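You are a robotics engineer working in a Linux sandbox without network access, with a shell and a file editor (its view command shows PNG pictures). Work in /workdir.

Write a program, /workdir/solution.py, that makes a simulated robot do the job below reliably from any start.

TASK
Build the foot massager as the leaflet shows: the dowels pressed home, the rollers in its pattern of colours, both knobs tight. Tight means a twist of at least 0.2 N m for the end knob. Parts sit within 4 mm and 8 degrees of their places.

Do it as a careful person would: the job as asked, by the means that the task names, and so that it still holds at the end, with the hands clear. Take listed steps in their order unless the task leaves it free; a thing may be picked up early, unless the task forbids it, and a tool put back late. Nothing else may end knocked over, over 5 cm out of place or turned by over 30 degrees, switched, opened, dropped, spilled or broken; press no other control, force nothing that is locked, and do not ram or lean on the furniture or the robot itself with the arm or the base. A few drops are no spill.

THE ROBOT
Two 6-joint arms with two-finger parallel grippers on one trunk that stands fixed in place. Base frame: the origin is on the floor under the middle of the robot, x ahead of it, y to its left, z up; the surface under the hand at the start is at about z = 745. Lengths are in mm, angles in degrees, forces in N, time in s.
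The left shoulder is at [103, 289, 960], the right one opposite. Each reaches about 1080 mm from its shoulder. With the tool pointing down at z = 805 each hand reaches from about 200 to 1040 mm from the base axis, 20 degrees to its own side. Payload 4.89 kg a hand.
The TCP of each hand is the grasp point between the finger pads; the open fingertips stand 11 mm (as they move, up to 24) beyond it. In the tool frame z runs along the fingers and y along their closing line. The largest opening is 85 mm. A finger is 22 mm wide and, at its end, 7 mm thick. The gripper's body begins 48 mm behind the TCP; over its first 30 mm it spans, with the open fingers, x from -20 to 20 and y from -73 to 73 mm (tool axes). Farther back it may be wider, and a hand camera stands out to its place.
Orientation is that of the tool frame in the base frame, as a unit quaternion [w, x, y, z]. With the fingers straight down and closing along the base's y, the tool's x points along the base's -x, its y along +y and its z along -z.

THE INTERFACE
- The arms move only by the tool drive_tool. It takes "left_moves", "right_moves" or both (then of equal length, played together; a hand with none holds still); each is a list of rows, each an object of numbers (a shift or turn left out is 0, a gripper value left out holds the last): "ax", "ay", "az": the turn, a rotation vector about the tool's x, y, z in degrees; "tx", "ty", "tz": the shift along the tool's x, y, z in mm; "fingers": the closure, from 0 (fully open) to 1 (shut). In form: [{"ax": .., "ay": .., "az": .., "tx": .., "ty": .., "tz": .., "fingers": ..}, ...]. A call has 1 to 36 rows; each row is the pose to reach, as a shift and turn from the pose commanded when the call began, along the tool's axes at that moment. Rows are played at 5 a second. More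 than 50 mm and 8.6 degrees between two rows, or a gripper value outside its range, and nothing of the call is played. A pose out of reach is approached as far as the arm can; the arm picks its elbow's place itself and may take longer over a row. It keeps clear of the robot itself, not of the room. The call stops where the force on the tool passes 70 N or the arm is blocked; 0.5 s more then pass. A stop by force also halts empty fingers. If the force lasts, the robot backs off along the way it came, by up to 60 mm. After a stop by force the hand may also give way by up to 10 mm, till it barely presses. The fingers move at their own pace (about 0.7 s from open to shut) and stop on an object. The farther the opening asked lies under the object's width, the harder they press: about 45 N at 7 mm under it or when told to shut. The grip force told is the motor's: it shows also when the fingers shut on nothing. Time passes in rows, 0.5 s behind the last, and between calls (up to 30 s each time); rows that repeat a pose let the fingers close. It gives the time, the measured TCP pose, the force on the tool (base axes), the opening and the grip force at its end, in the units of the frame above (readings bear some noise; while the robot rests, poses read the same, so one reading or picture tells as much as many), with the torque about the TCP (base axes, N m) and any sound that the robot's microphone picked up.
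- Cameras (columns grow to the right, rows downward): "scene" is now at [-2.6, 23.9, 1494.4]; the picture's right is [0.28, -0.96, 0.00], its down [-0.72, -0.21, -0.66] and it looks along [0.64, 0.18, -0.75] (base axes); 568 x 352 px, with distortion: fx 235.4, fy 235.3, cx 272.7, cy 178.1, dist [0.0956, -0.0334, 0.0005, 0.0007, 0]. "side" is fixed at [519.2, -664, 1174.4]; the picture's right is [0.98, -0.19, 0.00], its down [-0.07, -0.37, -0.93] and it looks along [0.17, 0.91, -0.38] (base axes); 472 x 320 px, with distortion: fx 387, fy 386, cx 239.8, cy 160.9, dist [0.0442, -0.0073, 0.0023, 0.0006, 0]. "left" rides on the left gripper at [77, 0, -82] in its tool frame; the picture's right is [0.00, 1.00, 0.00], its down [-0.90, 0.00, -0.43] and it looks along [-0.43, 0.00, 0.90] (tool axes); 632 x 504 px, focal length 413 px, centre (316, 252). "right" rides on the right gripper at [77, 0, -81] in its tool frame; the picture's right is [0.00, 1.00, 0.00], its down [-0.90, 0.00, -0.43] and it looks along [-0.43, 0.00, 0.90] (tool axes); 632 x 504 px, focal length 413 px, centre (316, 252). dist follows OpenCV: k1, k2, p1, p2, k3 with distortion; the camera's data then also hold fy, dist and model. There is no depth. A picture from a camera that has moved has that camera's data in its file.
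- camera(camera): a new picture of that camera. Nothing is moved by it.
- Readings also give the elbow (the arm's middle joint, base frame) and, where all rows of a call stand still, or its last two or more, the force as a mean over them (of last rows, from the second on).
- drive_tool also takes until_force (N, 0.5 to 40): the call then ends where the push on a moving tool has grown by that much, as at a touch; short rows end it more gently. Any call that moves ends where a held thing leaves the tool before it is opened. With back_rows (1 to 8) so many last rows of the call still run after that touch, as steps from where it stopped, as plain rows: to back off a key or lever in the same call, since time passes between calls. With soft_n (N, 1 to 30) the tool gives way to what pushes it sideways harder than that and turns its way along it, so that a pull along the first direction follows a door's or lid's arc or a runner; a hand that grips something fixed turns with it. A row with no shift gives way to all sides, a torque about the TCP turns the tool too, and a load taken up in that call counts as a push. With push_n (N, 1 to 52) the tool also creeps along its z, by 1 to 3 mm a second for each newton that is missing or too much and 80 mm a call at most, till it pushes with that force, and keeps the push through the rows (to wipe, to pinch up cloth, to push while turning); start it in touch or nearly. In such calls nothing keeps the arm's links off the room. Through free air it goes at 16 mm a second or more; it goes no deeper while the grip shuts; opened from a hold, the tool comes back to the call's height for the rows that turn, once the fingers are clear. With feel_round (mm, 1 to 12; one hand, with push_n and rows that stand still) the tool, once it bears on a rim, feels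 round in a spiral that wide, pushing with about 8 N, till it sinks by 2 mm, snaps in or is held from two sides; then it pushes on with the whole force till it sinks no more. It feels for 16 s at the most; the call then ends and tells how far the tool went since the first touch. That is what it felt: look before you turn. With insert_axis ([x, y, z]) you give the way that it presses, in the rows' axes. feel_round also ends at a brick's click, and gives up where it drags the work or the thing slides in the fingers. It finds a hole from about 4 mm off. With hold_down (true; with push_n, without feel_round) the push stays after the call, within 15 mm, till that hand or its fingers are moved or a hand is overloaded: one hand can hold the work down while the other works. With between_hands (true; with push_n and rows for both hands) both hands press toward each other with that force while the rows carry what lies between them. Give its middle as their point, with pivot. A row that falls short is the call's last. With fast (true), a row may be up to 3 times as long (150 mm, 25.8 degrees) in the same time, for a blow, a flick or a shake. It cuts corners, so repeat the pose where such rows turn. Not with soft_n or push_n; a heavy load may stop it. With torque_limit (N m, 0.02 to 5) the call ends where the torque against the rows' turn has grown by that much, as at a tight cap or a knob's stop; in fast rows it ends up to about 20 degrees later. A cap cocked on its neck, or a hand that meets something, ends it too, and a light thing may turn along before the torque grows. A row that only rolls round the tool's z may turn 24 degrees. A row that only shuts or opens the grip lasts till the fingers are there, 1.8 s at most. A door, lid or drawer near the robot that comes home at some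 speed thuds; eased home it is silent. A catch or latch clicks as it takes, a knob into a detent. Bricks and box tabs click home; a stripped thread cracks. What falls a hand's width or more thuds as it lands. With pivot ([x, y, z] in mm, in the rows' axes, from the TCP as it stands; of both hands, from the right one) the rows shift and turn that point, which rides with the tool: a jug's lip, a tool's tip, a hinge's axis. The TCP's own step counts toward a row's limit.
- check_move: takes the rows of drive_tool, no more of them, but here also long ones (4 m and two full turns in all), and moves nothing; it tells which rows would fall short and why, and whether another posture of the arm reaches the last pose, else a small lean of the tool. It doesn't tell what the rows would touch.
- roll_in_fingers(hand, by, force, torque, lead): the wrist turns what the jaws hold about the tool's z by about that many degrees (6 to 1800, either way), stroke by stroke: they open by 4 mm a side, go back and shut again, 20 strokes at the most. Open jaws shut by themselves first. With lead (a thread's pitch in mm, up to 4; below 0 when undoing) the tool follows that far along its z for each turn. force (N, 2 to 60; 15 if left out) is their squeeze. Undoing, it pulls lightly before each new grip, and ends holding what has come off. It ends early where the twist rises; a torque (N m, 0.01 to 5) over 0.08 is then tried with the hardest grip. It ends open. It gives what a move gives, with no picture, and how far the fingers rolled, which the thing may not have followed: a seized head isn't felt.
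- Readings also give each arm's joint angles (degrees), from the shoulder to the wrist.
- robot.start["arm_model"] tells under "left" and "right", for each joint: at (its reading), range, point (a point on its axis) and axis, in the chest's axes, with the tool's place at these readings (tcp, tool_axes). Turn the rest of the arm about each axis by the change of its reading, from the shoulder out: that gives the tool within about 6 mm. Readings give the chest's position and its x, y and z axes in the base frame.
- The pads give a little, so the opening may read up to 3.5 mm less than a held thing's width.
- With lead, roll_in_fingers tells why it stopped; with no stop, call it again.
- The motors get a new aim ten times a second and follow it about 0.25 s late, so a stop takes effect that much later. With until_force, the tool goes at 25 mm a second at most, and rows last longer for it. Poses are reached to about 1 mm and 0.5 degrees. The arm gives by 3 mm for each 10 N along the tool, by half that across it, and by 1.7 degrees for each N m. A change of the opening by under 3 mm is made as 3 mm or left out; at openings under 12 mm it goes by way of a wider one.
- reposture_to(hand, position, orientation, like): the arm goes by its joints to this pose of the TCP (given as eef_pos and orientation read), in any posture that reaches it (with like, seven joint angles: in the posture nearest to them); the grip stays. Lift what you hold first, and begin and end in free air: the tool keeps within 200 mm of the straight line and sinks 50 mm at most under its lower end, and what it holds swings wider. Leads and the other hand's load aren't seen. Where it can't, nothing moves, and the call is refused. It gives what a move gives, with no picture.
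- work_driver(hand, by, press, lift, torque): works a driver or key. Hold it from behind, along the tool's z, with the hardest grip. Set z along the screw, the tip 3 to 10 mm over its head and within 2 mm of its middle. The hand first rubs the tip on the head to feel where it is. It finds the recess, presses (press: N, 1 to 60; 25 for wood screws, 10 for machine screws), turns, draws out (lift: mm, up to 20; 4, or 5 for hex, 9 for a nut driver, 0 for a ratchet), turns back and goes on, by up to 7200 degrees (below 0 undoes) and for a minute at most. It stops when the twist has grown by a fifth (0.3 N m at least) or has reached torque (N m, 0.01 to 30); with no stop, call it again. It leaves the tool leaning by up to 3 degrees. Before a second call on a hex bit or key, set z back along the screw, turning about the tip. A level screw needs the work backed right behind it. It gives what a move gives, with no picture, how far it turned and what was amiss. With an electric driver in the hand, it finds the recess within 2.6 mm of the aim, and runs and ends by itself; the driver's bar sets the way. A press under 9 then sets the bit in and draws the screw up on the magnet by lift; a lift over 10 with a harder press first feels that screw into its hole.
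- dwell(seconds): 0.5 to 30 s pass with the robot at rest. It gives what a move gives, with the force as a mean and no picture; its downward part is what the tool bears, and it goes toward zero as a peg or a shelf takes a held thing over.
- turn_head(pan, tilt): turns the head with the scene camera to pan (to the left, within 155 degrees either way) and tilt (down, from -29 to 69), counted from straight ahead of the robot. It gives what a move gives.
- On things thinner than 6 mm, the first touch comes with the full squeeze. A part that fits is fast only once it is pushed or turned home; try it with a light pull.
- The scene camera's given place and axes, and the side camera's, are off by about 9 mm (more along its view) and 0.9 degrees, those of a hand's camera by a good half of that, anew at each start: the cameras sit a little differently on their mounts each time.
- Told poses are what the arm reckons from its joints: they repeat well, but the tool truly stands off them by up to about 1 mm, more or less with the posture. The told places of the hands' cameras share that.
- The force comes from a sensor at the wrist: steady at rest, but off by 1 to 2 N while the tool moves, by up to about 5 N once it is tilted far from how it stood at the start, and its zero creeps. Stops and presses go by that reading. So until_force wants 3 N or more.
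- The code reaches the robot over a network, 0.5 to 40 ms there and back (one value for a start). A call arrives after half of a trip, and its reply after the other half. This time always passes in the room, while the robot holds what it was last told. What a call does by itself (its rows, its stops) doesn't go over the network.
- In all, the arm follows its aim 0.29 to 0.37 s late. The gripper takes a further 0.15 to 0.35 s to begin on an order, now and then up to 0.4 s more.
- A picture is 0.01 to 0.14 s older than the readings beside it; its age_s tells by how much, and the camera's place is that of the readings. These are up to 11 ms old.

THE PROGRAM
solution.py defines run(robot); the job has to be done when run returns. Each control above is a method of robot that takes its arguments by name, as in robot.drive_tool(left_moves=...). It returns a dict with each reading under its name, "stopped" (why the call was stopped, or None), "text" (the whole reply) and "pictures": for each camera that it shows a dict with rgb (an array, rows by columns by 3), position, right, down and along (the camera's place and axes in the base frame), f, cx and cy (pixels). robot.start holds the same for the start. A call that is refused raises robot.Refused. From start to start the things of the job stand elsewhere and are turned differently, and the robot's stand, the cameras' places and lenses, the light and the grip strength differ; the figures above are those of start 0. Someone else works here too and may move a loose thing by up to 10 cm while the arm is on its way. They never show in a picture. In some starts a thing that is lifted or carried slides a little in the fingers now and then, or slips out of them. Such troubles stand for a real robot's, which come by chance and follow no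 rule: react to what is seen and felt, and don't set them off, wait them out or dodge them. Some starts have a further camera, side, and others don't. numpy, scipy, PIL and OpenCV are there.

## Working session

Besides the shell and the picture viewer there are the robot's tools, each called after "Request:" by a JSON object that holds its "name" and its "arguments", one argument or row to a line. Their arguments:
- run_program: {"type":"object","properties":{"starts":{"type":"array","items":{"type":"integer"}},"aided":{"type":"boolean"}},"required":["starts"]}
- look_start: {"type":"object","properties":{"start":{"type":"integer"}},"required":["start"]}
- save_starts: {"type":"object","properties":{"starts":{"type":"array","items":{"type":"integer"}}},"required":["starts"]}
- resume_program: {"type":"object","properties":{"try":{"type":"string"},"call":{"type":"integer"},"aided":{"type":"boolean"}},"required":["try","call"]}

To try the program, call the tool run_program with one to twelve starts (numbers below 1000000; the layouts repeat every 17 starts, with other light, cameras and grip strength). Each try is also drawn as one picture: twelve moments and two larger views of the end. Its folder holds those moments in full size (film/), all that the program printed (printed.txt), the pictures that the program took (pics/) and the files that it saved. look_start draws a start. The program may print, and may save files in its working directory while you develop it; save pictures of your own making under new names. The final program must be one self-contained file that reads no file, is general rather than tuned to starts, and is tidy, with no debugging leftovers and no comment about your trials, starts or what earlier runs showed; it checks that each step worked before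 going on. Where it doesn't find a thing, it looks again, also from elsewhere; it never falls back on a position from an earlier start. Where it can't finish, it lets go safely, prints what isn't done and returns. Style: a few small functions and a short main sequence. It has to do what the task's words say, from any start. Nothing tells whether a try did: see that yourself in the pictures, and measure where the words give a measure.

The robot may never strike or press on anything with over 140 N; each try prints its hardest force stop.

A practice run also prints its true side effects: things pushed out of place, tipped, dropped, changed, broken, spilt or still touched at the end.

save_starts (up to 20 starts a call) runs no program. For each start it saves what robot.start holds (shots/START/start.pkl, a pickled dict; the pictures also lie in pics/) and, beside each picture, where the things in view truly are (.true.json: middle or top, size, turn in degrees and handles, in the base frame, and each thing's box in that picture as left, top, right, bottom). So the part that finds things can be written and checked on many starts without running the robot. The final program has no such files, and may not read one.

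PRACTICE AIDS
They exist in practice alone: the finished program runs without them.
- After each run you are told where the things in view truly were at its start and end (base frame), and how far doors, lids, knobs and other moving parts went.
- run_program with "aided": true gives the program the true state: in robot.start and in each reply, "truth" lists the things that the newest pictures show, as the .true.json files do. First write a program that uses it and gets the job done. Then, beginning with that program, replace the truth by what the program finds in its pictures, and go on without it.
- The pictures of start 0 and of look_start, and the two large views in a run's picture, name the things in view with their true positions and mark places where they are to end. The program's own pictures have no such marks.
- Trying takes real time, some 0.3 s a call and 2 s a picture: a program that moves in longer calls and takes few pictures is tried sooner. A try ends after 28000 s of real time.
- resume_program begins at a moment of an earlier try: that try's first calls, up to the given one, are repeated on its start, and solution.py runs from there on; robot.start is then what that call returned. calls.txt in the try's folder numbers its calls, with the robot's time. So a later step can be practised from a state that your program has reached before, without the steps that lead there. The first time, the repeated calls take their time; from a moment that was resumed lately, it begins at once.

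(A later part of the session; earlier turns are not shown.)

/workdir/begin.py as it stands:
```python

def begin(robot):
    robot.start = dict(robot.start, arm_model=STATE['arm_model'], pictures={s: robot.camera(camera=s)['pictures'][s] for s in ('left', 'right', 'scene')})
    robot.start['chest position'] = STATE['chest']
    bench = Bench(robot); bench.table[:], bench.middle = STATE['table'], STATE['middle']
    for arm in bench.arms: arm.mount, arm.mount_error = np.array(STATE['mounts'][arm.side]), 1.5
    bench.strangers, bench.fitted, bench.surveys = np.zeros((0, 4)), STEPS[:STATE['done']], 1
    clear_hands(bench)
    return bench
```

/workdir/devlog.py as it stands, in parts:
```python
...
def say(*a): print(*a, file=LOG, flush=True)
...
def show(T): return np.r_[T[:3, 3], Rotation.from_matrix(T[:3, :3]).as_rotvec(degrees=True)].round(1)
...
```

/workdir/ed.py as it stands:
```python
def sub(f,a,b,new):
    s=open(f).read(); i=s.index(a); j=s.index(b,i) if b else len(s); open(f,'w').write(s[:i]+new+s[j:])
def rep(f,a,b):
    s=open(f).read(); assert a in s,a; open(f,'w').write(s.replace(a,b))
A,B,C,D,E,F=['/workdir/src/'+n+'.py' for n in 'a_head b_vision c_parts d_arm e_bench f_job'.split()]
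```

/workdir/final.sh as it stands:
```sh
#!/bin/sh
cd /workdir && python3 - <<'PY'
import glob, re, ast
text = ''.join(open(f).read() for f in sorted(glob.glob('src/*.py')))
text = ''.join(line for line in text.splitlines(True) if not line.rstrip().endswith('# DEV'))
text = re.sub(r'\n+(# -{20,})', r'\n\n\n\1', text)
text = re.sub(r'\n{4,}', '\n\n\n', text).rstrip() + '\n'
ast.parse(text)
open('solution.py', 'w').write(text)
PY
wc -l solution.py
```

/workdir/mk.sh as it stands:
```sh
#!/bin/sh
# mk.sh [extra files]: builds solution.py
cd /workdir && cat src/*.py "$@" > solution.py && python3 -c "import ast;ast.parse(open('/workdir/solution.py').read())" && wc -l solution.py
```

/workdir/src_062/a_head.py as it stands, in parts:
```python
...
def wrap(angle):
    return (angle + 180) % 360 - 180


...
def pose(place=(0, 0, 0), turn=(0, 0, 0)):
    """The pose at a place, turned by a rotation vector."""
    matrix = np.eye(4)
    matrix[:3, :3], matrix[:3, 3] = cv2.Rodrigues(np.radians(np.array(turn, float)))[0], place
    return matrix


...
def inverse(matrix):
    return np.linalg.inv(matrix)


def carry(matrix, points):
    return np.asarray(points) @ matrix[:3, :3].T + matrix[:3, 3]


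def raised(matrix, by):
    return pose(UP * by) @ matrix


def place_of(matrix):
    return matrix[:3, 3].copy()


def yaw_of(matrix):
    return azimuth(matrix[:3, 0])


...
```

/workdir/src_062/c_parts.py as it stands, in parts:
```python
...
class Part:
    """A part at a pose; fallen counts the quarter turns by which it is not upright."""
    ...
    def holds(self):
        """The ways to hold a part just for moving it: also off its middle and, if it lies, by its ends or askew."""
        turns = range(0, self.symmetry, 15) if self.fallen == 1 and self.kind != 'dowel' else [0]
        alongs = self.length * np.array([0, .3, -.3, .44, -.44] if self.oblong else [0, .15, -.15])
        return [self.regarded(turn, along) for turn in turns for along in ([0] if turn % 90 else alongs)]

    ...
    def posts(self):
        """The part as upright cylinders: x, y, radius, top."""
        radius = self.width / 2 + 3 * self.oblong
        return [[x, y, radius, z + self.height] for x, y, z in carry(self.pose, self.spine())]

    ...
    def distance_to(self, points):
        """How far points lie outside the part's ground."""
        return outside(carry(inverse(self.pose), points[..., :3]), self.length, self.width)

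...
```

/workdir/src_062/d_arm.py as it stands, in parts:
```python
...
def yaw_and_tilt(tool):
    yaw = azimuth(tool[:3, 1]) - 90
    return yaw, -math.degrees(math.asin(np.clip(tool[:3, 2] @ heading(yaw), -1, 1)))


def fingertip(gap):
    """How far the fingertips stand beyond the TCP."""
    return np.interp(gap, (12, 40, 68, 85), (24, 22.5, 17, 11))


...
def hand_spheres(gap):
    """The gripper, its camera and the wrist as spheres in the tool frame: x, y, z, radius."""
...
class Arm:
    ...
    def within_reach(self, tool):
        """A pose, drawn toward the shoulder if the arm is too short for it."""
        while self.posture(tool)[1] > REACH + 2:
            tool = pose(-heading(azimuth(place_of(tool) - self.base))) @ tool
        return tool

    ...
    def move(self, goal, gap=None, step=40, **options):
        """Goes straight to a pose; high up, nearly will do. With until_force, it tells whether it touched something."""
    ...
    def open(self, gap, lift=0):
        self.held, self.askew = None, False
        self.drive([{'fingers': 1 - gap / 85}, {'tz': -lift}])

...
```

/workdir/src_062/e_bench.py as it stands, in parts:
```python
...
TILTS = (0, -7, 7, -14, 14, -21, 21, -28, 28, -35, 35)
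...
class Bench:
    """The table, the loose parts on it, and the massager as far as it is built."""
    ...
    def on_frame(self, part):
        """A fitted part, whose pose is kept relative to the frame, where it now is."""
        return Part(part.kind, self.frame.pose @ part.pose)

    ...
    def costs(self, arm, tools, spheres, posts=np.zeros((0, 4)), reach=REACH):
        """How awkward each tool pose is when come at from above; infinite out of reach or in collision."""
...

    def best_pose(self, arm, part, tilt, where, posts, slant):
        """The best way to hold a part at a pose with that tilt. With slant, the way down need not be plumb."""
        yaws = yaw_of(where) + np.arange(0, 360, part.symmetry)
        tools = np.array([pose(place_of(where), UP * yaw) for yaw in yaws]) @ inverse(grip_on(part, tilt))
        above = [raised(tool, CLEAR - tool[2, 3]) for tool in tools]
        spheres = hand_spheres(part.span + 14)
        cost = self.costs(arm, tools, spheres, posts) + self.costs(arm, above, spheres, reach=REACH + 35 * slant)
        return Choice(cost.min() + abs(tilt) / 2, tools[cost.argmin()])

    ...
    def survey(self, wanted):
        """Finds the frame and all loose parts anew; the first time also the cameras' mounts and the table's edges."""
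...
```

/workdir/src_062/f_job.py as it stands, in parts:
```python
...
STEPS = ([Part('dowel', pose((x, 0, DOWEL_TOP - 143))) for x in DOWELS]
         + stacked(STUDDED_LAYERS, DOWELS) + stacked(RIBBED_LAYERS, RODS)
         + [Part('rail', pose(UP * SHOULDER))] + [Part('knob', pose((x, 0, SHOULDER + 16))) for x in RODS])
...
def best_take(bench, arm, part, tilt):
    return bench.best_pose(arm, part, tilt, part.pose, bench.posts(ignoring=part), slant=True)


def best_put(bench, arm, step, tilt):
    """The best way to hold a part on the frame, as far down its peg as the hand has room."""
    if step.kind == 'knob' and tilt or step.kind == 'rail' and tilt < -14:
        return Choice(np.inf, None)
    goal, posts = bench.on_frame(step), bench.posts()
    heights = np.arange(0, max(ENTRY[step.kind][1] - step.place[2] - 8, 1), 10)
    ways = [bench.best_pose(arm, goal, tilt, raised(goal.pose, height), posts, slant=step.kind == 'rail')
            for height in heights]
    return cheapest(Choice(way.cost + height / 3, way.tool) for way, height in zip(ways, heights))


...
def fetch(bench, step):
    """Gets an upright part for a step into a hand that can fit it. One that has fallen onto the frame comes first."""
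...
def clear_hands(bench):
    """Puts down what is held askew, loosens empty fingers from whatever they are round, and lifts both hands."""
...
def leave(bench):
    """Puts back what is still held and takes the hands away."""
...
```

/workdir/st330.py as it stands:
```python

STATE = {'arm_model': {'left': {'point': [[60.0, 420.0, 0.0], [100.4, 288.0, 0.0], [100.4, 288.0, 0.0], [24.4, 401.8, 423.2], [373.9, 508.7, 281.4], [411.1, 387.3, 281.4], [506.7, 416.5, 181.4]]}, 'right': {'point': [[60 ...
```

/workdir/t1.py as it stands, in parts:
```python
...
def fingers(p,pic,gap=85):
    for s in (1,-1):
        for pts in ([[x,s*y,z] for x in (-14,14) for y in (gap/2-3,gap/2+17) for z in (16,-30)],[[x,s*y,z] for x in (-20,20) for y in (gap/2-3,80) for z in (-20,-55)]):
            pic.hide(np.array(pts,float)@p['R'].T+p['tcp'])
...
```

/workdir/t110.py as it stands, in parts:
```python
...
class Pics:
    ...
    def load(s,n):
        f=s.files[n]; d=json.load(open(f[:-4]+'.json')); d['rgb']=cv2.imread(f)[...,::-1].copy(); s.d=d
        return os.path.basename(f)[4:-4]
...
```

Request:
{"name": "resume_program", "arguments": {
  "try": "063_start330",
  "call": 319
}}

```text
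start 330: the program ran to its end; ended at 678 s after 61 calls; force stops 0; side effects: none; picture: runs/065_start330/film.png
truly, at the start (base frame, mm): massager frame middle [766.0, 89.0, 827.0], turned -98.0 degrees; ribbed roller middle [894.0, 254.0, 765.0], turned 168.0 degrees; ribbed roller middle [953.0, 339.0, 765.0], turned -158.0 degrees; ribbed roller middle [989.0, -200.0, 765.0], turned 30.0 degrees; brown studded roller middle [810.0, 273.0, 760.0], turned -42.0 degrees; red studded roller middle [831.0, 389.0, 760.0], turned -146.0 degrees; brown studded roller middle [662.0, -173.0, 760.0], turned 27.0 degrees; red studded roller middle [730.0, -132.0, 760.0], turned 170.0 degrees; red studded roller middle [724.0, 484.0, 760.0], turned 159.0 degrees; brown studded roller middle [758.0, -268.0, 760.0], turned 150.0 degrees; red studded roller middle [675.0, 29.0, 760.0], turned -150.0 degrees; brown studded roller middle [670.0, 249.0, 760.0], turned -10.0 degrees; ribbed roller middle [732.0, 337.0, 765.0], turned -131.0 degrees; ribbed roller middle [847.0, -73.0, 765.0], turned -163.0 degrees; ribbed roller middle [662.0, 178.0, 765.0], turned -22.0 degrees; side rail middle [886.0, 97.0, 753.0], turned 82.0 degrees
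truly, at the end (base frame, mm): massager frame middle [768.0, 88.0, 827.0], turned -97.0 degrees; ribbed roller middle [894.0, 254.0, 765.0], turned 168.0 degrees; ribbed roller middle [953.0, 339.0, 765.0], turned -158.0 degrees; ribbed roller middle [989.0, -200.0, 765.0], turned 30.0 degrees; brown studded roller middle [772.0, 114.0, 776.0], turned -108.0 degrees; red studded roller middle [765.0, 61.0, 836.0], turned 126.0 degrees; brown studded roller middle [772.0, 114.0, 836.0], turned -4.0 degrees; red studded roller middle [772.0, 114.0, 806.0], turned -133.0 degrees; red studded roller middle [772.0, 114.0, 866.0], turned 31.0 degrees; brown studded roller middle [765.0, 60.0, 866.0], turned -158.0 degrees; red studded roller middle [764.0, 61.0, 776.0], turned 176.0 degrees; brown studded roller middle [764.0, 61.0, 806.0], turned -102.0 degrees; ribbed roller middle [732.0, 337.0, 765.0], turned -131.0 degrees; ribbed roller middle [847.0, -73.0, 765.0], turned -163.0 degrees; ribbed roller middle [709.0, 255.0, 765.0], turned 178.0 degrees; side rail middle [886.0, 97.0, 753.0], turned 82.0 degrees
```

```bash
cd /workdir; cp final_062.py solution.py; ls -d runs/064*; cut -c1-200 runs/064*/log.txt
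```

```text
ls: cannot access 'runs/064*': No such file or directory
cut: 'runs/064*/log.txt': No such file or directory
```

```bash
cd /workdir; ls runs | tail -4; cut -c1-220 runs/065*/log.txt; sed -n 44,72p src/f_job.py
```

```text
063_start332
063_start333
063_start334
065_start330
  planks [(array([884.51,  96.61, 743.76]), np.float64(0.38)), (array([766.48,  87.06, 744.91]), np.float64(0.78))]
  strays [(array([752., 152., 759.]), 0, 0.79), (array([769., 148., 759.]), 1, 0.63), (array([750.,  26., 757.]), 1, 0.59), (array([755., 150., 761.]), 1, 0.58), (array([750.,  26., 758.]), 1, 0.57), (array([748.,  26., 
  settle [752.17 152.22 759.34] True False [752.17 152.22 745.  ] 0
 cost inf
 relay 0 39.0 -5.85 31.75020592358637 30.480556851933674
 pick ribbed 0 [752.17 152.22 759.34] left [-23. -28.]
  seen 0.54 [ 2.49 -0.85  0.  ]
  gap 38.8 [ 1.3  0.5  0.4  0.2 -0.3 -0. ]
  down ribbed [706.6 254.9 743.6   0.1  -0.6   0.1] [-2.  -1.  -0.4]
 pick ribbed 0 [706.61 254.91 745.  ] left [ 0. 28.]
  seen 1.0 [2.1  0.06 0.  ]
  gap 38.8 [-0.2  0.1 -0.6 -0.1  0.3 -0. ]
GOT left [709.  255.7 943.4   0.   -0.    0.1]
  down ribbed [708.5 254.9 745.    0.   -0.    0.1] [1.3 0.8 1.6]


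def pick(bench, arm, part, tool):
    """Takes a loose part, after a close look at it."""
    say(' pick', part.kind, part.fallen, part.place, arm.side, np.round(yaw_and_tilt(tool)))  # DEV
    above, others = raised(tool, 90), bench.others(part)
    bench.use(arm).travel(above, part.span + 16)
    before = part.place  # DEV
    if not any(part.confirmed([picture], (16, 8, 4, 2)) for picture in close_looks(bench, arm, part, tool)):
        say('  unseen', round(part.share, 2))  # DEV
        raise Setback(f'a {part.kind} part was no longer in its place')
    say('  seen', round(part.share, 2), part.place - before)  # DEV
    if arm.tool[2, 3] > above[2, 3] + 10:
        arm.travel(above, part.span + 16)
    yaw, tilt = yaw_and_tilt(tool)
    upright = part.pose @ pose(turn=UP * part.symmetry * round((yaw - yaw_of(part.pose)) / part.symmetry))
    tool = upright @ inverse(grip_on(part, tilt))
    deeper = 4 if part.kind == 'dowel' and part.fallen else 0   # so thin a part needs the fingertips on the table
    if arm.move(raised(tool, -deeper), until_force=6) and arm.tool[2, 3] > tool[2, 3] + 4:
        raise Setback(f'the fingers met something on the way to a {part.kind} part')
    arm.shut()
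    say('  gap', arm.gap, show(inverse(grip_on(part, tilt)) @ inverse(arm.tool) @ upright))  # DEV
    if not part.width - 3 < arm.gap < part.span + 3:
        raise Setback(f'the fingers missed a {part.kind} part')
    bench.parts, arm.held, arm.grip = others, part, inverse(arm.tool) @ upright
    arm.grip[1, 3] = grip_on(part, tilt)[1, 3]
    part.pose, arm.first_grip, arm.tilt = upright, arm.grip, round(tilt)
    arm.move(raised(arm.tool, 30), step=15)
    arm.rise(arm.safe_height())
```

```bash
cd /workdir; cmp solution.py final_062.py && echo same; for r in 061_start316 061_start319; do grep -B4 -A9 "fingers missed" runs/$r/log.txt | cut -c1-170; echo; done; grep -h "SETBACK" runs/05[4-9]*/log.txt runs/04[89]*/log.txt | sed 's/SETBACK [0-9]* //' | sort | uniq -c | sort -rn | head -20
```

```text
same
 cost 36.0
 pick brown 0 [647.08  -1.02 745.  ] left [-30.  -0.]
  seen 0.83 [-0.19  0.52  0.  ]
  gap 0.0 [-0.1 -0.3  0.1 -0.1 -0.   0. ]
SETBACK 161 the fingers missed a brown part
  planks [(array([901.53,  89.84, 744.01]), np.float64(0.45)), (array([730.57, 114.29, 744.16]), np.float64(0.87))]
  survey {'rail': 1, 'stand': 1, 'brown': 4, 'ribbed': 6, 'red': 4, 'knob': 2}
  frame 0.8 [-0.1  0.4  0.4  0. ] truth None
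  on 0.02 [-0.25  0.09 -0.09]
 cost 39.0
 pick brown 0 [590.03  46.26 745.  ] right [30. -7.]
  seen 0.87 [-0.85 -0.11  0.  ]
  gap 38.4 [ 0.2 -0.9 -0.1 -0.3 -0.  -0.2]
  grip brown 0.9 [ 1.  -0.2 -1.2  0.   0.2  0. ]

 cost 31.0
 pick red 0 [581.9  232.39 745.  ] left [ 0. -0.]
  seen 0.72 [-0.37 -0.01  0.  ]
  gap 0.0 [-0.6 -0.5  0.1 -0.   0.2  0.1]
SETBACK 175 the fingers missed a red part
  planks [(array([877.27, 385.81, 743.78]), np.float64(0.26)), (array([711.88, 172.25, 744.19]), np.float64(0.83))]
  survey {'rail': 1, 'stand': 1, 'ribbed': 6, 'red': 4, 'brown': 3, 'knob': 2}
  frame 0.78 [-0.7 -0.1  0.  -0.1] truth None
  on 0.04 [-0.26  0.05 -0.09]
 cost 37.0
 pick red 0 [590.6  142.98 745.  ] right [30. -7.]
  seen 0.87 [ 1.08 -0.14  0.  ]
  gap 38.1 [ 0.4  0.1  0.2 -0.3 -0.2 -0.1]
  grip red 0.87 [ 1.4 -0.1 -1.4  0.   0.1 -0. ]

     12 a ribbed part slipped out of the fingers
     11 no dowel part was found
      9 no ribbed part could be reached
      7 the fingers missed a red part
      6 a dowel part slipped out of the fingers
      5 the fingers missed a ribbed part
      5 the fingers missed a brown part
      4 a brown part slipped out of the fingers
      3 a red part slipped out of the fingers
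      3 a rail part slipped out of the fingers
      2 the fingers missed a dowel part
      2 no dowel part could be reached
      2 a dowel part would not go on
      2 a dowel part did not stay in its place
      1 the fingers missed a knob
      1 the fingers met something on the way to a dowel part
      1 a dowel part was no longer in its place
```

```bash
cd /workdir; python3 - <<'E'
from ed import *
rep(E,'''    def best_pose(self, arm, part, tilt, where, posts, slant):''','''    def best_pose(self, arm, part, tilt, where, spheres, posts, slant):''')
rep(E,'''        spheres = hand_spheres(part.span + 14)
        cost = self.costs(arm, tools, spheres, posts) +''','''        cost = self.costs(arm, tools, spheres, posts) +''')
rep(F,'''    return bench.best_pose(arm, part, tilt, part.pose, bench.posts(ignoring=part), slant=True)''',
'''    """The best way to take a loose part, with nothing else between the fingers."""
    spheres = np.vstack([hand_spheres(part.span + 14), (0, 0, fingertip(part.span) - 40, part.span / 2)])
    return bench.best_pose(arm, part, tilt, part.pose, spheres, bench.posts(ignoring=part), slant=True)''')
rep(F,'''    goal, posts = bench.on_frame(step), bench.posts()
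''','''    goal, spheres, posts = bench.on_frame(step), hand_spheres(step.span + 14), bench.posts()
''')
rep(F,'''raised(goal.pose, height), posts, slant''','''raised(goal.pose, height), spheres, posts, slant''')
rep(C,'''else [0, .15, -.15])''','''else [0, .15, -.15, .25, -.25])''')
E
diff -r src_062 src; cat drop.py | head -50
cat > t112.py <<'E'
from t110 import *
st=pickle.load(open('st330.pkl','rb'))
r=Pics('063_start330',330); b=Bench(r); b.table[:]=st['table']; b.middle=st['middle']; b.fixtures=b.strangers=st['fixtures']
for a,m in zip(b.arms,st['mounts']): a.mount,a.mount_error=m,1.5
b.fitted=STEPS[:10]
fp,parts,b.strangers=pickle.load(open('st330b.pkl','rb')); b.frame=Part('frame',fp)
for xy in (59.7,18),(61,22),(62,15),(58,20),(0,20),(0,26),(104,14),(100,-18),(60,-20),(-60,20),(-60,-20),(0,-24):
    b.parts=[Part(*p) for p in parts[:-1]]+[Part('ribbed',fp@pose((*xy,16)))]; part=b.parts[-1]
    ways=sorted(((round(w.cost+abs(h.grip_along)),a.side,t,round(h.grip_along),round(wrap(yaw_and_tilt(w.tool)[0]-yaw_of(fp)))) for h in part.holds() for a in b.arms for t in TILTS+(42,50) if np.isfinite((w:=best_take(b,a,h,t)).cost)))
    print(xy,len(ways),ways[:4])
E
time python3 t112.py
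```

```text
diff -r src_062/c_parts.py src/c_parts.py
82c82
<         alongs = self.length * np.array([0, .3, -.3, .44, -.44] if self.oblong else [0, .15, -.15])
---
>         alongs = self.length * np.array([0, .3, -.3, .44, -.44] if self.oblong else [0, .15, -.15, .25, -.25])
diff -r src_062/e_bench.py src/e_bench.py
95c95
<     def best_pose(self, arm, part, tilt, where, posts, slant):
---
>     def best_pose(self, arm, part, tilt, where, spheres, posts, slant):
100d99
<         spheres = hand_spheres(part.span + 14)
diff -r src_062/f_job.py src/f_job.py
26c26,28
<     return bench.best_pose(arm, part, tilt, part.pose, bench.posts(ignoring=part), slant=True)
---
>     """The best way to take a loose part, with nothing else between the fingers."""
>     spheres = np.vstack([hand_spheres(part.span + 14), (0, 0, fingertip(part.span) - 40, part.span / 2)])
>     return bench.best_pose(arm, part, tilt, part.pose, spheres, bench.posts(ignoring=part), slant=True)
33c35
<     goal, posts = bench.on_frame(step), bench.posts()
---
>     goal, spheres, posts = bench.on_frame(step), hand_spheres(step.span + 14), bench.posts()
35c37
<     ways = [bench.best_pose(arm, goal, tilt, raised(goal.pose, height), posts, slant=step.kind == 'rail')
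---
>     ways = [bench.best_pose(arm, goal, tilt, raised(goal.pose, height), spheres, posts, slant=step.kind == 'rail')

# ---- dev: lets parts fall on purpose
CHANCE = {'dowel': .4, 'rail': .5, 'knob': .3, 'red': .12, 'brown': .12, 'ribbed': .2}
plain_drive, plain_pick = Arm.drive, pick
DUE = {}
def pick(bench, arm, part, tool):
    plain_pick(bench, arm, part, tool)
    rng = DUE.setdefault('rng', np.random.default_rng(int(abs(bench.robot.start['right_eef_pos'][0] * 1000 + bench.robot.start['pictures']['left']['rgb'].sum()))))
    DUE['rows'] = int(rng.integers(2, 16)) if rng.random() < CHANCE[part.kind] and not part.fallen else None
def drive(self, rows, **options):
    if self.held and DUE.get('rows') and not options and self.tool[2, 3] > TABLE + 200:
        if DUE['rows'] >= len(rows):
            DUE['rows'] = max(DUE['rows'] - len(rows), 1)
        else:
            k, DUE['rows'] = DUE['rows'], None
            rows = [dict(row) for row in rows[:k + 3]]
            rows[k - 1]['fingers'] = 1 - (self.gap + 10) / 85
            plain_drive(self, rows)
            say('  DROPPED', self.held.kind, place_of(self.tool))
            return plain_drive(self, [{}, {}, {'fingers': 1.}, {}])
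    plain_drive(self, rows, **options)
Arm.drive = drive
(59.7, 18) 18 [(39, 'left', -28, -10, -105), (40, 'right', -28, -10, -105), (41, 'left', -21, -10, -105), (42, 'left', -35, -10, -105)]
(61, 22) 33 [(30, 'left', -28, -10, -105), (32, 'right', -28, -10, -105), (33, 'left', -21, -10, -105), (34, 'left', -35, -10, -105)]
(62, 15) 9 [(44, 'left', -28, -10, -105), (46, 'right', -28, -10, -105), (47, 'left', -35, -10, -105), (49, 'right', -35, -10, -105)]
(58, 20) 24 [(36, 'left', -28, -10, -105), (36, 'left', -21, -10, -105), (38, 'right', -28, -10, -105), (40, 'left', -35, -10, -105)]
(0, 20) 0 []
(0, 26) 30 [(31, 'left', -14, -10, -90), (32, 'right', -14, -10, -90), (33, 'right', 7, 10, 90), (35, 'left', -21, -10, -90)]
(104, 14) 72 [(15, 'left', -28, 0, -120), (19, 'left', -35, 0, -120), (19, 'left', -21, -6, -150), (20, 'left', -21, 0, -150)]
(100, -18) 39 [(19, 'left', -28, 0, 165), (22, 'left', -35, 0, 165), (23, 'left', 42, 0, -15), (24, 'left', -28, -6, 165)]
(60, -20) 7 [(24, 'left', 7, 10, -75), (28, 'left', 7, 6, -75), (36, 'left', 14, 10, -75), (37, 'left', 14, 6, -75)]
(-60, 20) 36 [(30, 'left', 7, 10, 105), (30, 'right', 7, 10, 105), (34, 'left', 7, 6, 105), (34, 'right', 7, 6, 105)]
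(-60, -20) 8 [(33, 'left', 7, 10, -105), (36, 'left', 7, 6, -105), (37, 'right', 7, 10, -105), (40, 'right', 7, 6, -105)]
(0, -24) 2 [(35, 'left', 7, 10, -90), (50, 'left', 14, 10, -90)]
real	0m18.454s
user	0m15.131s
sys	0m3.427s
```

```bash
cd /workdir; cat > cont330.py <<'E'

def run(robot):
    bench = begin(robot); rng = np.random.default_rng(5)
    for drop in range(9):
        bench.holds_tried, bench.sought = [], None
        for attempt in range(5):
            try:
                clear_hands(bench); bench.survey('ribbed')
                n = sum(p.kind == 'ribbed' for p in bench.parts); say('ribbed seen', n, [show(inverse(bench.frame.pose) @ p.pose)[:3] for p in bench.parts if p.kind == 'ribbed' and bench.frame.distance_to(p.place) < 60])
                far = [p for p in bench.parts if p.kind == 'ribbed']
                if drop: bench.parts = [p for p in bench.parts if p.kind != 'ribbed'] + far
                arm = fetch(bench, STEPS[10]); say('GOT', drop, attempt, len(robot.calls)); break
            except Setback as e:
                say('SETBACK', len(robot.calls), e)
        else:
            break
        spot = carry(bench.frame.pose, (rng.choice([-1, 1]) * rng.uniform(45, 100), rng.choice([-1, 1]) * rng.uniform(12, 30), 0))
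        tool = arm.tool.copy(); tool[:2, 3] += spot[:2] - place_of(arm.load())[:2]
        arm.move(arm.within_reach(tool)); say('DROP at', show(inverse(bench.frame.pose) @ arm.load())); arm.open(60)
    leave(bench)
E
./mk.sh st330.py begin.py cont330.py devlog.py
```

```text
1534 solution.py
```

Request:
{"name": "resume_program", "arguments": {
  "try": "063_start330",
  "call": 319
}}

```text
start 330: the program ran to its end; ended at 1488 s after 488 calls; force stops 0; side effects: fm roller1 on the floor; picture: runs/066_start330/film.png
truly, at the start (base frame, mm): massager frame middle [766.0, 89.0, 827.0], turned -98.0 degrees; ribbed roller middle [894.0, 254.0, 765.0], turned 168.0 degrees; ribbed roller middle [953.0, 339.0, 765.0], turned -158.0 degrees; ribbed roller middle [989.0, -200.0, 765.0], turned 30.0 degrees; brown studded roller middle [810.0, 273.0, 760.0], turned -42.0 degrees; red studded roller middle [831.0, 389.0, 760.0], turned -146.0 degrees; brown studded roller middle [662.0, -173.0, 760.0], turned 27.0 degrees; red studded roller middle [730.0, -132.0, 760.0], turned 170.0 degrees; red studded roller middle [724.0, 484.0, 760.0], turned 159.0 degrees; brown studded roller middle [758.0, -268.0, 760.0], turned 150.0 degrees; red studded roller middle [675.0, 29.0, 760.0], turned -150.0 degrees; brown studded roller middle [670.0, 249.0, 760.0], turned -10.0 degrees; ribbed roller middle [732.0, 337.0, 765.0], turned -131.0 degrees; ribbed roller middle [847.0, -73.0, 765.0], turned -163.0 degrees; ribbed roller middle [662.0, 178.0, 765.0], turned -22.0 degrees; side rail middle [886.0, 97.0, 753.0], turned 82.0 degrees
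truly, at the end (base frame, mm): massager frame middle [768.0, 88.0, 827.0], turned -97.0 degrees; ribbed roller middle [606.0, 241.0, 764.0], turned -51.0 degrees; ribbed roller middle [-160.0, -940.0, 19.0], turned 86.0 degrees; ribbed roller middle [989.0, -200.0, 765.0], turned 30.0 degrees; brown studded roller middle [772.0, 114.0, 776.0], turned -108.0 degrees; red studded roller middle [765.0, 61.0, 836.0], turned 126.0 degrees; brown studded roller middle [772.0, 113.0, 836.0], turned -3.0 degrees; red studded roller middle [772.0, 114.0, 806.0], turned -132.0 degrees; red studded roller middle [773.0, 113.0, 866.0], turned 38.0 degrees; brown studded roller middle [765.0, 60.0, 866.0], turned -157.0 degrees; red studded roller middle [764.0, 61.0, 776.0], turned 176.0 degrees; brown studded roller middle [764.0, 61.0, 806.0], turned -102.0 degrees; ribbed roller middle [666.0, 480.0, 764.0], turned 129.0 degrees; ribbed roller middle [862.0, 229.0, 764.0], turned 133.0 degrees; ribbed roller middle [829.0, 165.0, 765.0], turned 25.0 degrees; side rail middle [886.0, 97.0, 753.0], turned 82.0 degrees
```

```bash
cd /workdir; cp final_062.py solution.py; d=$(ls -d runs/06* | tail -1); echo $d; grep -v planks $d/log.txt | cut -c1-170
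```

```text
runs/066_start330
  strays [(array([764., 148., 758.]), 1, 0.73), (array([765., 154., 756.]), 1, 0.66), (array([748.,  26., 762.]), 1, 0.62), (array([750.,  26., 758.]), 1, 0.62), (array([
  settle [763.55 148.28 758.39] False False [763.55 148.28 745.  ] 0
ribbed seen 6 [array([59.8, 10.8, 13.2])]
 cost inf
 relay 0 39.0 17.6 67.46954945179814 58.82881457981662
 pick ribbed 1 [763.55 148.28 758.39] left [89. 50.]
  unseen 0.49
SETBACK 41 a ribbed part was no longer in its place
  strays [(array([757., 150., 760.]), 0, 0.78), (array([749.,  26., 760.]), 1, 0.59), (array([749.,  27., 760.]), 1, 0.57), (array([760., 148., 762.]), 1, 0.55), (array([
  settle [756.6  149.77 759.87] False False [756.6  149.77 745.  ] 0
ribbed seen 6 [array([59.5, 18. , 14.6])]
 cost inf
 relay 0 39.0 -9.75 38.668774611226965 30.564383478094946
 pick ribbed 0 [756.6  149.77 759.87] left [-22. -28.]
  seen 0.95 [ 0.79 -0.31  0.  ]
  gap 38.8 [-0.3 -0.3  0.4 -0.1  0.4 -0.3]
  down ribbed [705.6 255.  744.   -0.4   0.4  -0.2] [-1.9 -1.   0.1]
 pick ribbed 0 [705.65 255.04 745.  ] left [-0. 28.]
  seen 1.0 [-0.54  0.26  0.  ]
  gap 38.8 [-0.2  0.3 -0.5  0.2  0.1 -0. ]
GOT 0 1 96
DROP at [ 89.6  21.6 198.5   0.    0.2 -82.8]
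   ! 98 745 drive_tool thud 
ribbed seen 6 []
 cost 42.0
 pick ribbed 0 [690.95 325.53 745.  ] left [ 0. -0.]
  seen 0.94 [-0.04  0.79  0.  ]
  gap 38.1 [-0.4 -0.3  0.2 -0.1 -0.  -0.2]
GOT 1 0 133
DROP at [ 47.6 -18.1 198.1  -0.   -0.  -82.7]
   ! 135 812 drive_tool thud 
ribbed seen 6 [array([ 84.7, -50.1,   0.2])]
 cost 43.0
 pick ribbed 0 [740.77 358.6  745.  ] left [ 0. -0.]
  seen 0.97 [0.34 0.04 0.  ]
  gap 38.1 [ 0.3  0.1 -0.2 -0.  -0.1  0.2]
GOT 2 0 170
DROP at [ 47.1 -12.5 197.7  -0.   -0.  -82.7]
   ! 172 883 drive_tool thud 
ribbed seen 6 [array([ 83.8, -51.5,   0.3])]
 cost 46.0
 pick ribbed 0 [892.42 253.85 745.  ] left [-30.  -0.]
  seen 1.0 [1.14 0.11 0.  ]
  gap 37.6 [ 0.1  0.6 -0.1  0.2 -0.2 -0.3]
GOT 3 0 209
DROP at [ -80.7   16.4  198.4    0.    -0.2 -112.7]
   ! 211 954 drive_tool thud 
ribbed seen 6 [array([ 84.3, -51. ,   0.3]), array([-83.6,  46.5,   0.3])]
 cost 50.0
 pick ribbed 0 [709.64  10.4  745.  ] left [  0. -14.]
  seen 0.75 [0.8  0.38 0.  ]
  gap 38.4 [ 0.6 -0.5  0.1 -0.1 -0.2 -0.1]
GOT 4 0 247
DROP at [-98.8 -27.9 198.1   0.    0.  -82.6]
   ! 249 1023 drive_tool thud 
ribbed seen 6 [array([ 83.9, -51.2,   0.1])]
 cost 56.0
 pick ribbed 0 [ 825.37 -119.76  745.  ] right [ 15. -21.]
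  seen 0.96 [ 0.28 -0.47  0.  ]
  gap 38.8 [ 0.7  0.  -0.3  0.  -0.3  0.2]
GOT 5 0 283
DROP at [ 65.9  22.  197.4   0.    0.  -67.7]
   ! 285 1087 drive_tool thud 
  strays [(array([768., 147., 756.]), 1, 0.81), (array([755., 150., 758.]), 0, 0.75), (array([765., 147., 761.]), 1, 0.74), (array([760., 150., 758.]), 1, 0.68), (array([
  settle [767.87 147.48 755.85] True False [767.87 147.48 745.  ] 0
ribbed seen 6 [array([ 83.6, -51. ,   0.7]), array([60. ,  6.7, 11.5])]
 cost inf
 relay 0 39.0 0.0 inf inf
SETBACK 313 no ribbed part could be reached
  strays [(array([761., 145., 756.]), 0, 0.66), (array([759., 148., 760.]), 1, 0.54), (array([745.,  13., 759.]), 1, 0.54), (array([747.,  26., 758.]), 1, 0.52), (array([
  settle [761.11 144.95 756.27] True False [761.11 144.95 745.  ] 0
ribbed seen 6 [array([ 84.4, -51. ,   0.1]), array([55.6, 13.1, 11.4])]
 cost inf
 relay 0 39.0 0.0 inf inf
SETBACK 349 no ribbed part could be reached
  strays [(array([756., 146., 756.]), 0, 0.73), (array([758., 145., 761.]), 1, 0.61), (array([759., 148., 759.]), 1, 0.56), (array([750.,  25., 756.]), 1, 0.54), (array([
  settle [756.13 145.69 756.44] True False [756.13 145.69 745.  ] 0
ribbed seen 6 [array([ 84. , -51.1,   0.6]), array([56.1, 18. , 12. ])]
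 cost inf
 relay 0 39.0 -9.75 39.75626824051423 27.126443675855576
 pick ribbed 0 [756.13 145.69 756.44] left [-23. -21.]
  seen 0.55 [-0.52  1.58  0.  ]
  gap 37.6 [-0.5 -0.2 -0.2 -0.   0.3  0.2]
  down ribbed [705.  255.1 740.4  -0.1   0.1   0.3] [-1.6 -0.2  0.3]
 pick ribbed 0 [705.03 255.12 745.  ] left [ 0. 28.]
  seen 1.0 [-2.2  -0.05  0.  ]
  gap 37.6 [-0.9 -0.1 -0.3 -0.1 -0.  -0.4]
GOT 6 2 406
DROP at [ 48.9  25.1 200.1  -0.3   0.1 -82.6]
ribbed seen 6 [array([ 84.3, -51.1,   0.3])]
 cost 55.0
 pick ribbed 0 [865.65 -85.28 745.  ] right [ 15. -21.]
  seen 0.98 [ 0.26 -0.38  0.  ]
  gap 38.1 [ 0.3  0.1 -0.4 -0.  -0.1  0. ]
GOT 7 0 442
DROP at [ 93.6 -12.8 198.3   0.    0.  -67.7]
   ! 444 1396 drive_tool thud 
ribbed seen 6 [array([ 84.1, -51.4,   0.1])]
 cost 58.0
 pick ribbed 0 [951.43 339.79 745.  ] left [  0. -14.]
  seen 0.99 [ 0.17 -0.21  0.  ]
  gap 38.4 [-0.3 -0.5 -0.5 -0.2  0.   0.1]
GOT 8 0 482
DROP at [-93.9  15.7 198.5  -0.3   0.3 -82.5]
   ! 484 1479 drive_tool thud, thud, thud, thud 
   ! 485 1480 drive_tool thud 
```

```bash
cd /workdir
./final.sh; grep -nE "say\(|DEV|REC|truth|pickle" solution.py; awk 'length>120' solution.py | wc -l; cp solution.py final_067.py; cp -r src src_067; diff final_062.py final_067.py; python3 -m pyflakes solution.py 2>/dev/null | head
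```

```text
1438 solution.py
0
305c305
<         alongs = self.length * np.array([0, .3, -.3, .44, -.44] if self.oblong else [0, .15, -.15])
---
>         alongs = self.length * np.array([0, .3, -.3, .44, -.44] if self.oblong else [0, .15, -.15, .25, -.25])
886c886
<     def best_pose(self, arm, part, tilt, where, posts, slant):
---
>     def best_pose(self, arm, part, tilt, where, spheres, posts, slant):
891d890
<         spheres = hand_spheres(part.span + 14)
1008c1007,1009
<     return bench.best_pose(arm, part, tilt, part.pose, bench.posts(ignoring=part), slant=True)
---
>     """The best way to take a loose part, with nothing else between the fingers."""
>     spheres = np.vstack([hand_spheres(part.span + 14), (0, 0, fingertip(part.span) - 40, part.span / 2)])
>     return bench.best_pose(arm, part, tilt, part.pose, spheres, bench.posts(ignoring=part), slant=True)
1015c1016
<     goal, posts = bench.on_frame(step), bench.posts()
---
>     goal, spheres, posts = bench.on_frame(step), hand_spheres(step.span + 14), bench.posts()
1017c1018
<     ways = [bench.best_pose(arm, goal, tilt, raised(goal.pose, height), posts, slant=step.kind == 'rail')
---
>     ways = [bench.best_pose(arm, goal, tilt, raised(goal.pose, height), spheres, posts, slant=step.kind == 'rail')
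```

Request:
{"name": "run_program", "arguments": {
  "starts": [335,336,337,338,339,340]
}}

```text
start 335: the program ran to its end; ended at 1137 s after 632 calls; force stops 0; side effects: none; picture: runs/067_start335/film.png
truly, at the start (base frame, mm): massager frame middle [717.0, 131.0, 827.0], turned 100.0 degrees; ribbed roller middle [663.0, 306.0, 765.0], turned -21.0 degrees; ribbed roller middle [617.0, 100.0, 765.0], turned -138.0 degrees; ribbed roller middle [982.0, 84.0, 765.0], turned -82.0 degrees; brown studded roller middle [845.0, 252.0, 760.0], turned -94.0 degrees; red studded roller middle [655.0, 486.0, 760.0], turned 140.0 degrees; brown studded roller middle [887.0, -93.0, 760.0], turned -141.0 degrees; red studded roller middle [839.0, -27.0, 760.0], turned -86.0 degrees; red studded roller middle [789.0, 358.0, 760.0], turned -13.0 degrees; brown studded roller middle [805.0, -260.0, 760.0], turned -97.0 degrees; red studded roller middle [718.0, -220.0, 760.0], turned -5.0 degrees; brown studded roller middle [786.0, 466.0, 760.0], turned -8.0 degrees; ribbed roller middle [895.0, 468.0, 765.0], turned 42.0 degrees; ribbed roller middle [707.0, -92.0, 765.0], turned -33.0 degrees; ribbed roller middle [1021.0, -178.0, 765.0], turned 38.0 degrees; side rail middle [915.0, 195.0, 753.0], turned -90.0 degrees
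truly, at the end (base frame, mm): massager frame middle [722.0, 130.0, 827.0], turned 100.0 degrees; ribbed roller middle [736.0, 51.0, 781.0], turned -66.0 degrees; ribbed roller middle [708.0, 210.0, 781.0], turned 176.0 degrees; ribbed roller middle [735.0, 51.0, 821.0], turned 0.0 degrees; brown studded roller middle [717.0, 157.0, 776.0], turned -137.0 degrees; red studded roller middle [718.0, 157.0, 866.0], turned 144.0 degrees; brown studded roller middle [718.0, 157.0, 836.0], turned -108.0 degrees; red studded roller middle [717.0, 157.0, 806.0], turned -61.0 degrees; red studded roller middle [727.0, 104.0, 776.0], turned -59.0 degrees; brown studded roller middle [727.0, 104.0, 806.0], turned -51.0 degrees; red studded roller middle [727.0, 104.0, 836.0], turned 60.0 degrees; brown studded roller middle [727.0, 104.0, 866.0], turned 15.0 degrees; ribbed roller middle [708.0, 210.0, 861.0], turned -91.0 degrees; ribbed roller middle [708.0, 210.0, 821.0], turned -59.0 degrees; ribbed roller middle [736.0, 51.0, 861.0], turned 94.0 degrees; side rail middle [723.0, 131.0, 891.0], turned -80.0 degrees

start 336: the program ran to its end; ended at 1199 s after 639 calls; force stops 0; side effects: none; picture: runs/067_start336/film.png
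truly, at the start (base frame, mm): massager frame middle [713.0, 173.0, 827.0], turned -89.0 degrees; ribbed roller middle [795.0, 165.0, 765.0], turned -146.0 degrees; ribbed roller middle [808.0, 546.0, 765.0], turned 25.0 degrees; ribbed roller middle [571.0, -127.0, 765.0], turned 27.0 degrees; brown studded roller middle [751.0, 450.0, 760.0], turned 3.0 degrees; red studded roller middle [582.0, 233.0, 760.0], turned -76.0 degrees; brown studded roller middle [677.0, -9.0, 760.0], turned -75.0 degrees; red studded roller middle [599.0, -53.0, 760.0], turned -62.0 degrees; red studded roller middle [738.0, 9.0, 760.0], turned -5.0 degrees; brown studded roller middle [638.0, 51.0, 760.0], turned -89.0 degrees; red studded roller middle [921.0, 196.0, 760.0], turned 158.0 degrees; brown studded roller middle [611.0, 314.0, 760.0], turned 101.0 degrees; ribbed roller middle [696.0, 357.0, 765.0], turned -142.0 degrees; ribbed roller middle [735.0, -82.0, 765.0], turned -157.0 degrees; ribbed roller middle [565.0, 25.0, 765.0], turned 15.0 degrees; side rail middle [877.0, 386.0, 753.0], turned 76.0 degrees
truly, at the end (base frame, mm): massager frame middle [719.0, 174.0, 827.0], turned -90.0 degrees; ribbed roller middle [719.0, 255.0, 861.0], turned 9.0 degrees; ribbed roller middle [718.0, 93.0, 861.0], turned -107.0 degrees; ribbed roller middle [718.0, 93.0, 821.0], turned 1.0 degrees; brown studded roller middle [719.0, 147.0, 866.0], turned -68.0 degrees; red studded roller middle [719.0, 147.0, 776.0], turned -116.0 degrees; brown studded roller middle [719.0, 201.0, 836.0], turned -87.0 degrees; red studded roller middle [719.0, 147.0, 836.0], turned -90.0 degrees; red studded roller middle [719.0, 201.0, 806.0], turned -25.0 degrees; brown studded roller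 middle [718.0, 201.0, 776.0], turned -140.0 degrees; red studded roller middle [719.0, 201.0, 866.0], turned 130.0 degrees; brown studded roller middle [719.0, 147.0, 806.0], turned 71.0 degrees; ribbed roller middle [719.0, 255.0, 781.0], turned 173.0 degrees; ribbed roller middle [719.0, 255.0, 821.0], turned 167.0 degrees; ribbed roller middle [719.0, 93.0, 781.0], turned -17.0 degrees; side rail middle [719.0, 174.0, 891.0], turned -90.0 degrees
Setback: the fingers missed a brown part

start 337: the program ran to its end; ended at 1123 s after 609 calls; force stops 0; side effects: none; picture: runs/067_start337/film.png
truly, at the start (base frame, mm): massager frame middle [683.0, 104.0, 827.0], turned -94.0 degrees; ribbed roller middle [576.0, 18.0, 765.0], turned -176.0 degrees; ribbed roller middle [884.0, 258.0, 765.0], turned 7.0 degrees; ribbed roller middle [728.0, -199.0, 765.0], turned -98.0 degrees; brown studded roller middle [580.0, 391.0, 760.0], turned 166.0 degrees; red studded roller middle [597.0, 291.0, 760.0], turned 90.0 degrees; brown studded roller middle [535.0, -153.0, 760.0], turned 70.0 degrees; red studded roller middle [718.0, -137.0, 760.0], turned 95.0 degrees; red studded roller middle [733.0, 378.0, 760.0], turned 165.0 degrees; brown studded roller middle [604.0, -105.0, 760.0], turned -82.0 degrees; red studded roller middle [632.0, -190.0, 760.0], turned -176.0 degrees; brown studded roller middle [679.0, 444.0, 760.0], turned -125.0 degrees; ribbed roller middle [501.0, 135.0, 765.0], turned -114.0 degrees; ribbed roller middle [683.0, -74.0, 765.0], turned -9.0 degrees; ribbed roller middle [572.0, 97.0, 765.0], turned -49.0 degrees; side rail middle [799.0, 111.0, 753.0], turned 86.0 degrees
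truly, at the end (base frame, mm): massager frame middle [684.0, 105.0, 827.0], turned -96.0 degrees; ribbed roller middle [676.0, 24.0, 781.0], turned 150.0 degrees; ribbed roller middle [693.0, 186.0, 861.0], turned -63.0 degrees; ribbed roller middle [676.0, 25.0, 861.0], turned -45.0 degrees; brown studded roller middle [687.0, 132.0, 836.0], turned 99.0 degrees; red studded roller middle [681.0, 78.0, 836.0], turned 24.0 degrees; brown studded roller middle [681.0, 78.0, 806.0], turned 90.0 degrees; red studded roller middle [681.0, 78.0, 776.0], turned 80.0 degrees; red studded roller middle [687.0, 132.0, 866.0], turned 96.0 degrees; brown studded roller middle [687.0, 132.0, 776.0], turned -66.0 degrees; red studded roller middle [688.0, 132.0, 806.0], turned -162.0 degrees; brown studded roller middle [682.0, 78.0, 866.0], turned 92.0 degrees; ribbed roller middle [676.0, 24.0, 821.0], turned -176.0 degrees; ribbed roller middle [693.0, 186.0, 821.0], turned -56.0 degrees; ribbed roller middle [693.0, 185.0, 781.0], turned -102.0 degrees; side rail middle [684.0, 106.0, 891.0], turned 84.0 degrees

start 338: the program ran to its end; ended at 1266 s after 687 calls; force stops 0; side effects: none; picture: runs/067_start338/film.png
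truly, at the start (base frame, mm): massager frame middle [746.0, 152.0, 827.0], turned 107.0 degrees; ribbed roller middle [617.0, 63.0, 765.0], turned 157.0 degrees; ribbed roller middle [643.0, 200.0, 765.0], turned -95.0 degrees; ribbed roller middle [578.0, -111.0, 765.0], turned -120.0 degrees; brown studded roller middle [624.0, 306.0, 760.0], turned -178.0 degrees; red studded roller middle [581.0, 389.0, 760.0], turned 139.0 degrees; brown studded roller middle [669.0, -10.0, 760.0], turned -50.0 degrees; red studded roller middle [740.0, -64.0, 760.0], turned 156.0 degrees; red studded roller middle [563.0, 222.0, 760.0], turned -172.0 degrees; brown studded roller middle [802.0, -198.0, 760.0], turned -87.0 degrees; red studded roller middle [857.0, 31.0, 760.0], turned 2.0 degrees; brown studded roller middle [729.0, 401.0, 760.0], turned -116.0 degrees; ribbed roller middle [735.0, 478.0, 765.0], turned 128.0 degrees; ribbed roller middle [558.0, -3.0, 765.0], turned 111.0 degrees; ribbed roller middle [893.0, -227.0, 765.0], turned 34.0 degrees; side rail middle [922.0, 164.0, 753.0], turned -90.0 degrees
truly, at the end (base frame, mm): massager frame middle [749.0, 155.0, 827.0], turned 106.0 degrees; ribbed roller middle [772.0, 77.0, 781.0], turned 123.0 degrees; ribbed roller middle [727.0, 233.0, 781.0], turned -114.0 degrees; ribbed roller middle [771.0, 77.0, 821.0], turned -141.0 degrees; brown studded roller middle [757.0, 129.0, 806.0], turned 153.0 degrees; red studded roller middle [757.0, 129.0, 836.0], turned 83.0 degrees; brown studded roller middle [741.0, 180.0, 776.0], turned -52.0 degrees; red studded roller middle [742.0, 181.0, 806.0], turned 161.0 degrees; red studded roller middle [757.0, 129.0, 776.0], turned 168.0 degrees; brown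 studded roller middle [757.0, 129.0, 866.0], turned -9.0 degrees; red studded roller middle [742.0, 180.0, 866.0], turned -27.0 degrees; brown studded roller middle [742.0, 180.0, 836.0], turned 171.0 degrees; ribbed roller middle [727.0, 233.0, 861.0], turned 154.0 degrees; ribbed roller middle [727.0, 233.0, 821.0], turned 91.0 degrees; ribbed roller middle [771.0, 77.0, 861.0], turned 121.0 degrees; side rail middle [749.0, 155.0, 891.0], turned -74.0 degrees
Setback: a brown part slipped out of the fingers
Setback: a ribbed part slipped out of the fingers

start 339: the program ran to its end; ended at 1211 s after 676 calls; force stops 0; side effects: none; picture: runs/067_start339/film.png
truly, at the start (base frame, mm): massager frame middle [510.0, 108.0, 827.0], turned -94.0 degrees; ribbed roller middle [498.0, 345.0, 765.0], turned -91.0 degrees; ribbed roller middle [682.0, 397.0, 765.0], turned 122.0 degrees; ribbed roller middle [388.0, -80.0, 765.0], turned -173.0 degrees; brown studded roller middle [407.0, 36.0, 760.0], turned -35.0 degrees; red studded roller middle [576.0, 316.0, 760.0], turned 154.0 degrees; brown studded roller middle [402.0, -179.0, 760.0], turned 179.0 degrees; red studded roller middle [687.0, -192.0, 760.0], turned 9.0 degrees; red studded roller middle [728.0, 216.0, 760.0], turned 92.0 degrees; brown studded roller middle [476.0, -143.0, 760.0], turned -178.0 degrees; red studded roller middle [393.0, 221.0, 760.0], turned -110.0 degrees; brown studded roller middle [404.0, 309.0, 760.0], turned -135.0 degrees; ribbed roller middle [594.0, 209.0, 765.0], turned -137.0 degrees; ribbed roller middle [489.0, -52.0, 765.0], turned 8.0 degrees; ribbed roller middle [548.0, -158.0, 765.0], turned -48.0 degrees; side rail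 middle [665.0, 195.0, 753.0], turned -90.0 degrees
truly, at the end (base frame, mm): massager frame middle [515.0, 108.0, 827.0], turned -94.0 degrees; ribbed roller middle [520.0, 189.0, 861.0], turned -100.0 degrees; ribbed roller middle [510.0, 27.0, 861.0], turned 28.0 degrees; ribbed roller middle [520.0, 189.0, 821.0], turned -169.0 degrees; brown studded roller middle [517.0, 135.0, 776.0], turned -27.0 degrees; red studded roller middle [513.0, 81.0, 836.0], turned 92.0 degrees; brown studded roller middle [517.0, 135.0, 836.0], turned -154.0 degrees; red studded roller middle [517.0, 135.0, 806.0], turned 25.0 degrees; red studded roller middle [517.0, 135.0, 866.0], turned 44.0 degrees; brown studded roller middle [514.0, 81.0, 806.0], turned -157.0 degrees; red studded roller middle [514.0, 81.0, 776.0], turned -120.0 degrees; brown studded roller middle [513.0, 80.0, 866.0], turned 161.0 degrees; ribbed roller middle [520.0, 188.0, 781.0], turned -160.0 degrees; ribbed roller middle [510.0, 27.0, 781.0], turned -17.0 degrees; ribbed roller middle [510.0, 27.0, 821.0], turned -17.0 degrees; side rail middle [515.0, 108.0, 891.0], turned -93.0 degrees
Setback: a ribbed part slipped out of the fingers
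Setback: the fingers missed a ribbed part

start 340: the program ran to its end; ended at 1217 s after 645 calls; force stops 0; side effects: none; picture: runs/067_start340/film.png
truly, at the start (base frame, mm): massager frame middle [680.0, 165.0, 827.0], turned -90.0 degrees; ribbed roller middle [554.0, 96.0, 765.0], turned -57.0 degrees; ribbed roller middle [883.0, 184.0, 765.0], turned -158.0 degrees; ribbed roller middle [618.0, -5.0, 765.0], turned -3.0 degrees; brown studded roller middle [608.0, 498.0, 760.0], turned -134.0 degrees; red studded roller middle [513.0, 244.0, 760.0], turned 142.0 degrees; brown studded roller middle [592.0, -176.0, 760.0], turned 179.0 degrees; red studded roller middle [895.0, -115.0, 760.0], turned 80.0 degrees; red studded roller middle [588.0, 334.0, 760.0], turned 95.0 degrees; brown studded roller middle [639.0, -114.0, 760.0], turned 4.0 degrees; red studded roller middle [552.0, -93.0, 760.0], turned -72.0 degrees; brown studded roller middle [788.0, 448.0, 760.0], turned -118.0 degrees; ribbed roller middle [675.0, 421.0, 765.0], turned -11.0 degrees; ribbed roller middle [705.0, -34.0, 765.0], turned -117.0 degrees; ribbed roller middle [751.0, 176.0, 765.0], turned -105.0 degrees; side rail middle [815.0, 245.0, 753.0], turned -90.0 degrees
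truly, at the end (base frame, mm): massager frame middle [680.0, 166.0, 827.0], turned -91.0 degrees; ribbed roller middle [682.0, 247.0, 781.0], turned -115.0 degrees; ribbed roller middle [681.0, 247.0, 861.0], turned 159.0 degrees; ribbed roller middle [679.0, 85.0, 781.0], turned -39.0 degrees; brown studded roller middle [680.0, 139.0, 866.0], turned -120.0 degrees; red studded roller middle [680.0, 139.0, 776.0], turned 84.0 degrees; brown studded roller middle [680.0, 139.0, 806.0], turned -176.0 degrees; red studded roller middle [681.0, 193.0, 866.0], turned 109.0 degrees; red studded roller middle [681.0, 193.0, 806.0], turned 50.0 degrees; brown studded roller middle [681.0, 193.0, 776.0], turned -10.0 degrees; red studded roller middle [680.0, 140.0, 836.0], turned -107.0 degrees; brown studded roller middle [681.0, 193.0, 836.0], turned 178.0 degrees; ribbed roller middle [679.0, 85.0, 821.0], turned -82.0 degrees; ribbed roller middle [681.0, 247.0, 821.0], turned -153.0 degrees; ribbed roller middle [679.0, 85.0, 861.0], turned -14.0 degrees; side rail middle [680.0, 166.0, 891.0], turned -91.0 degrees
Setback: the fingers missed a brown part
```

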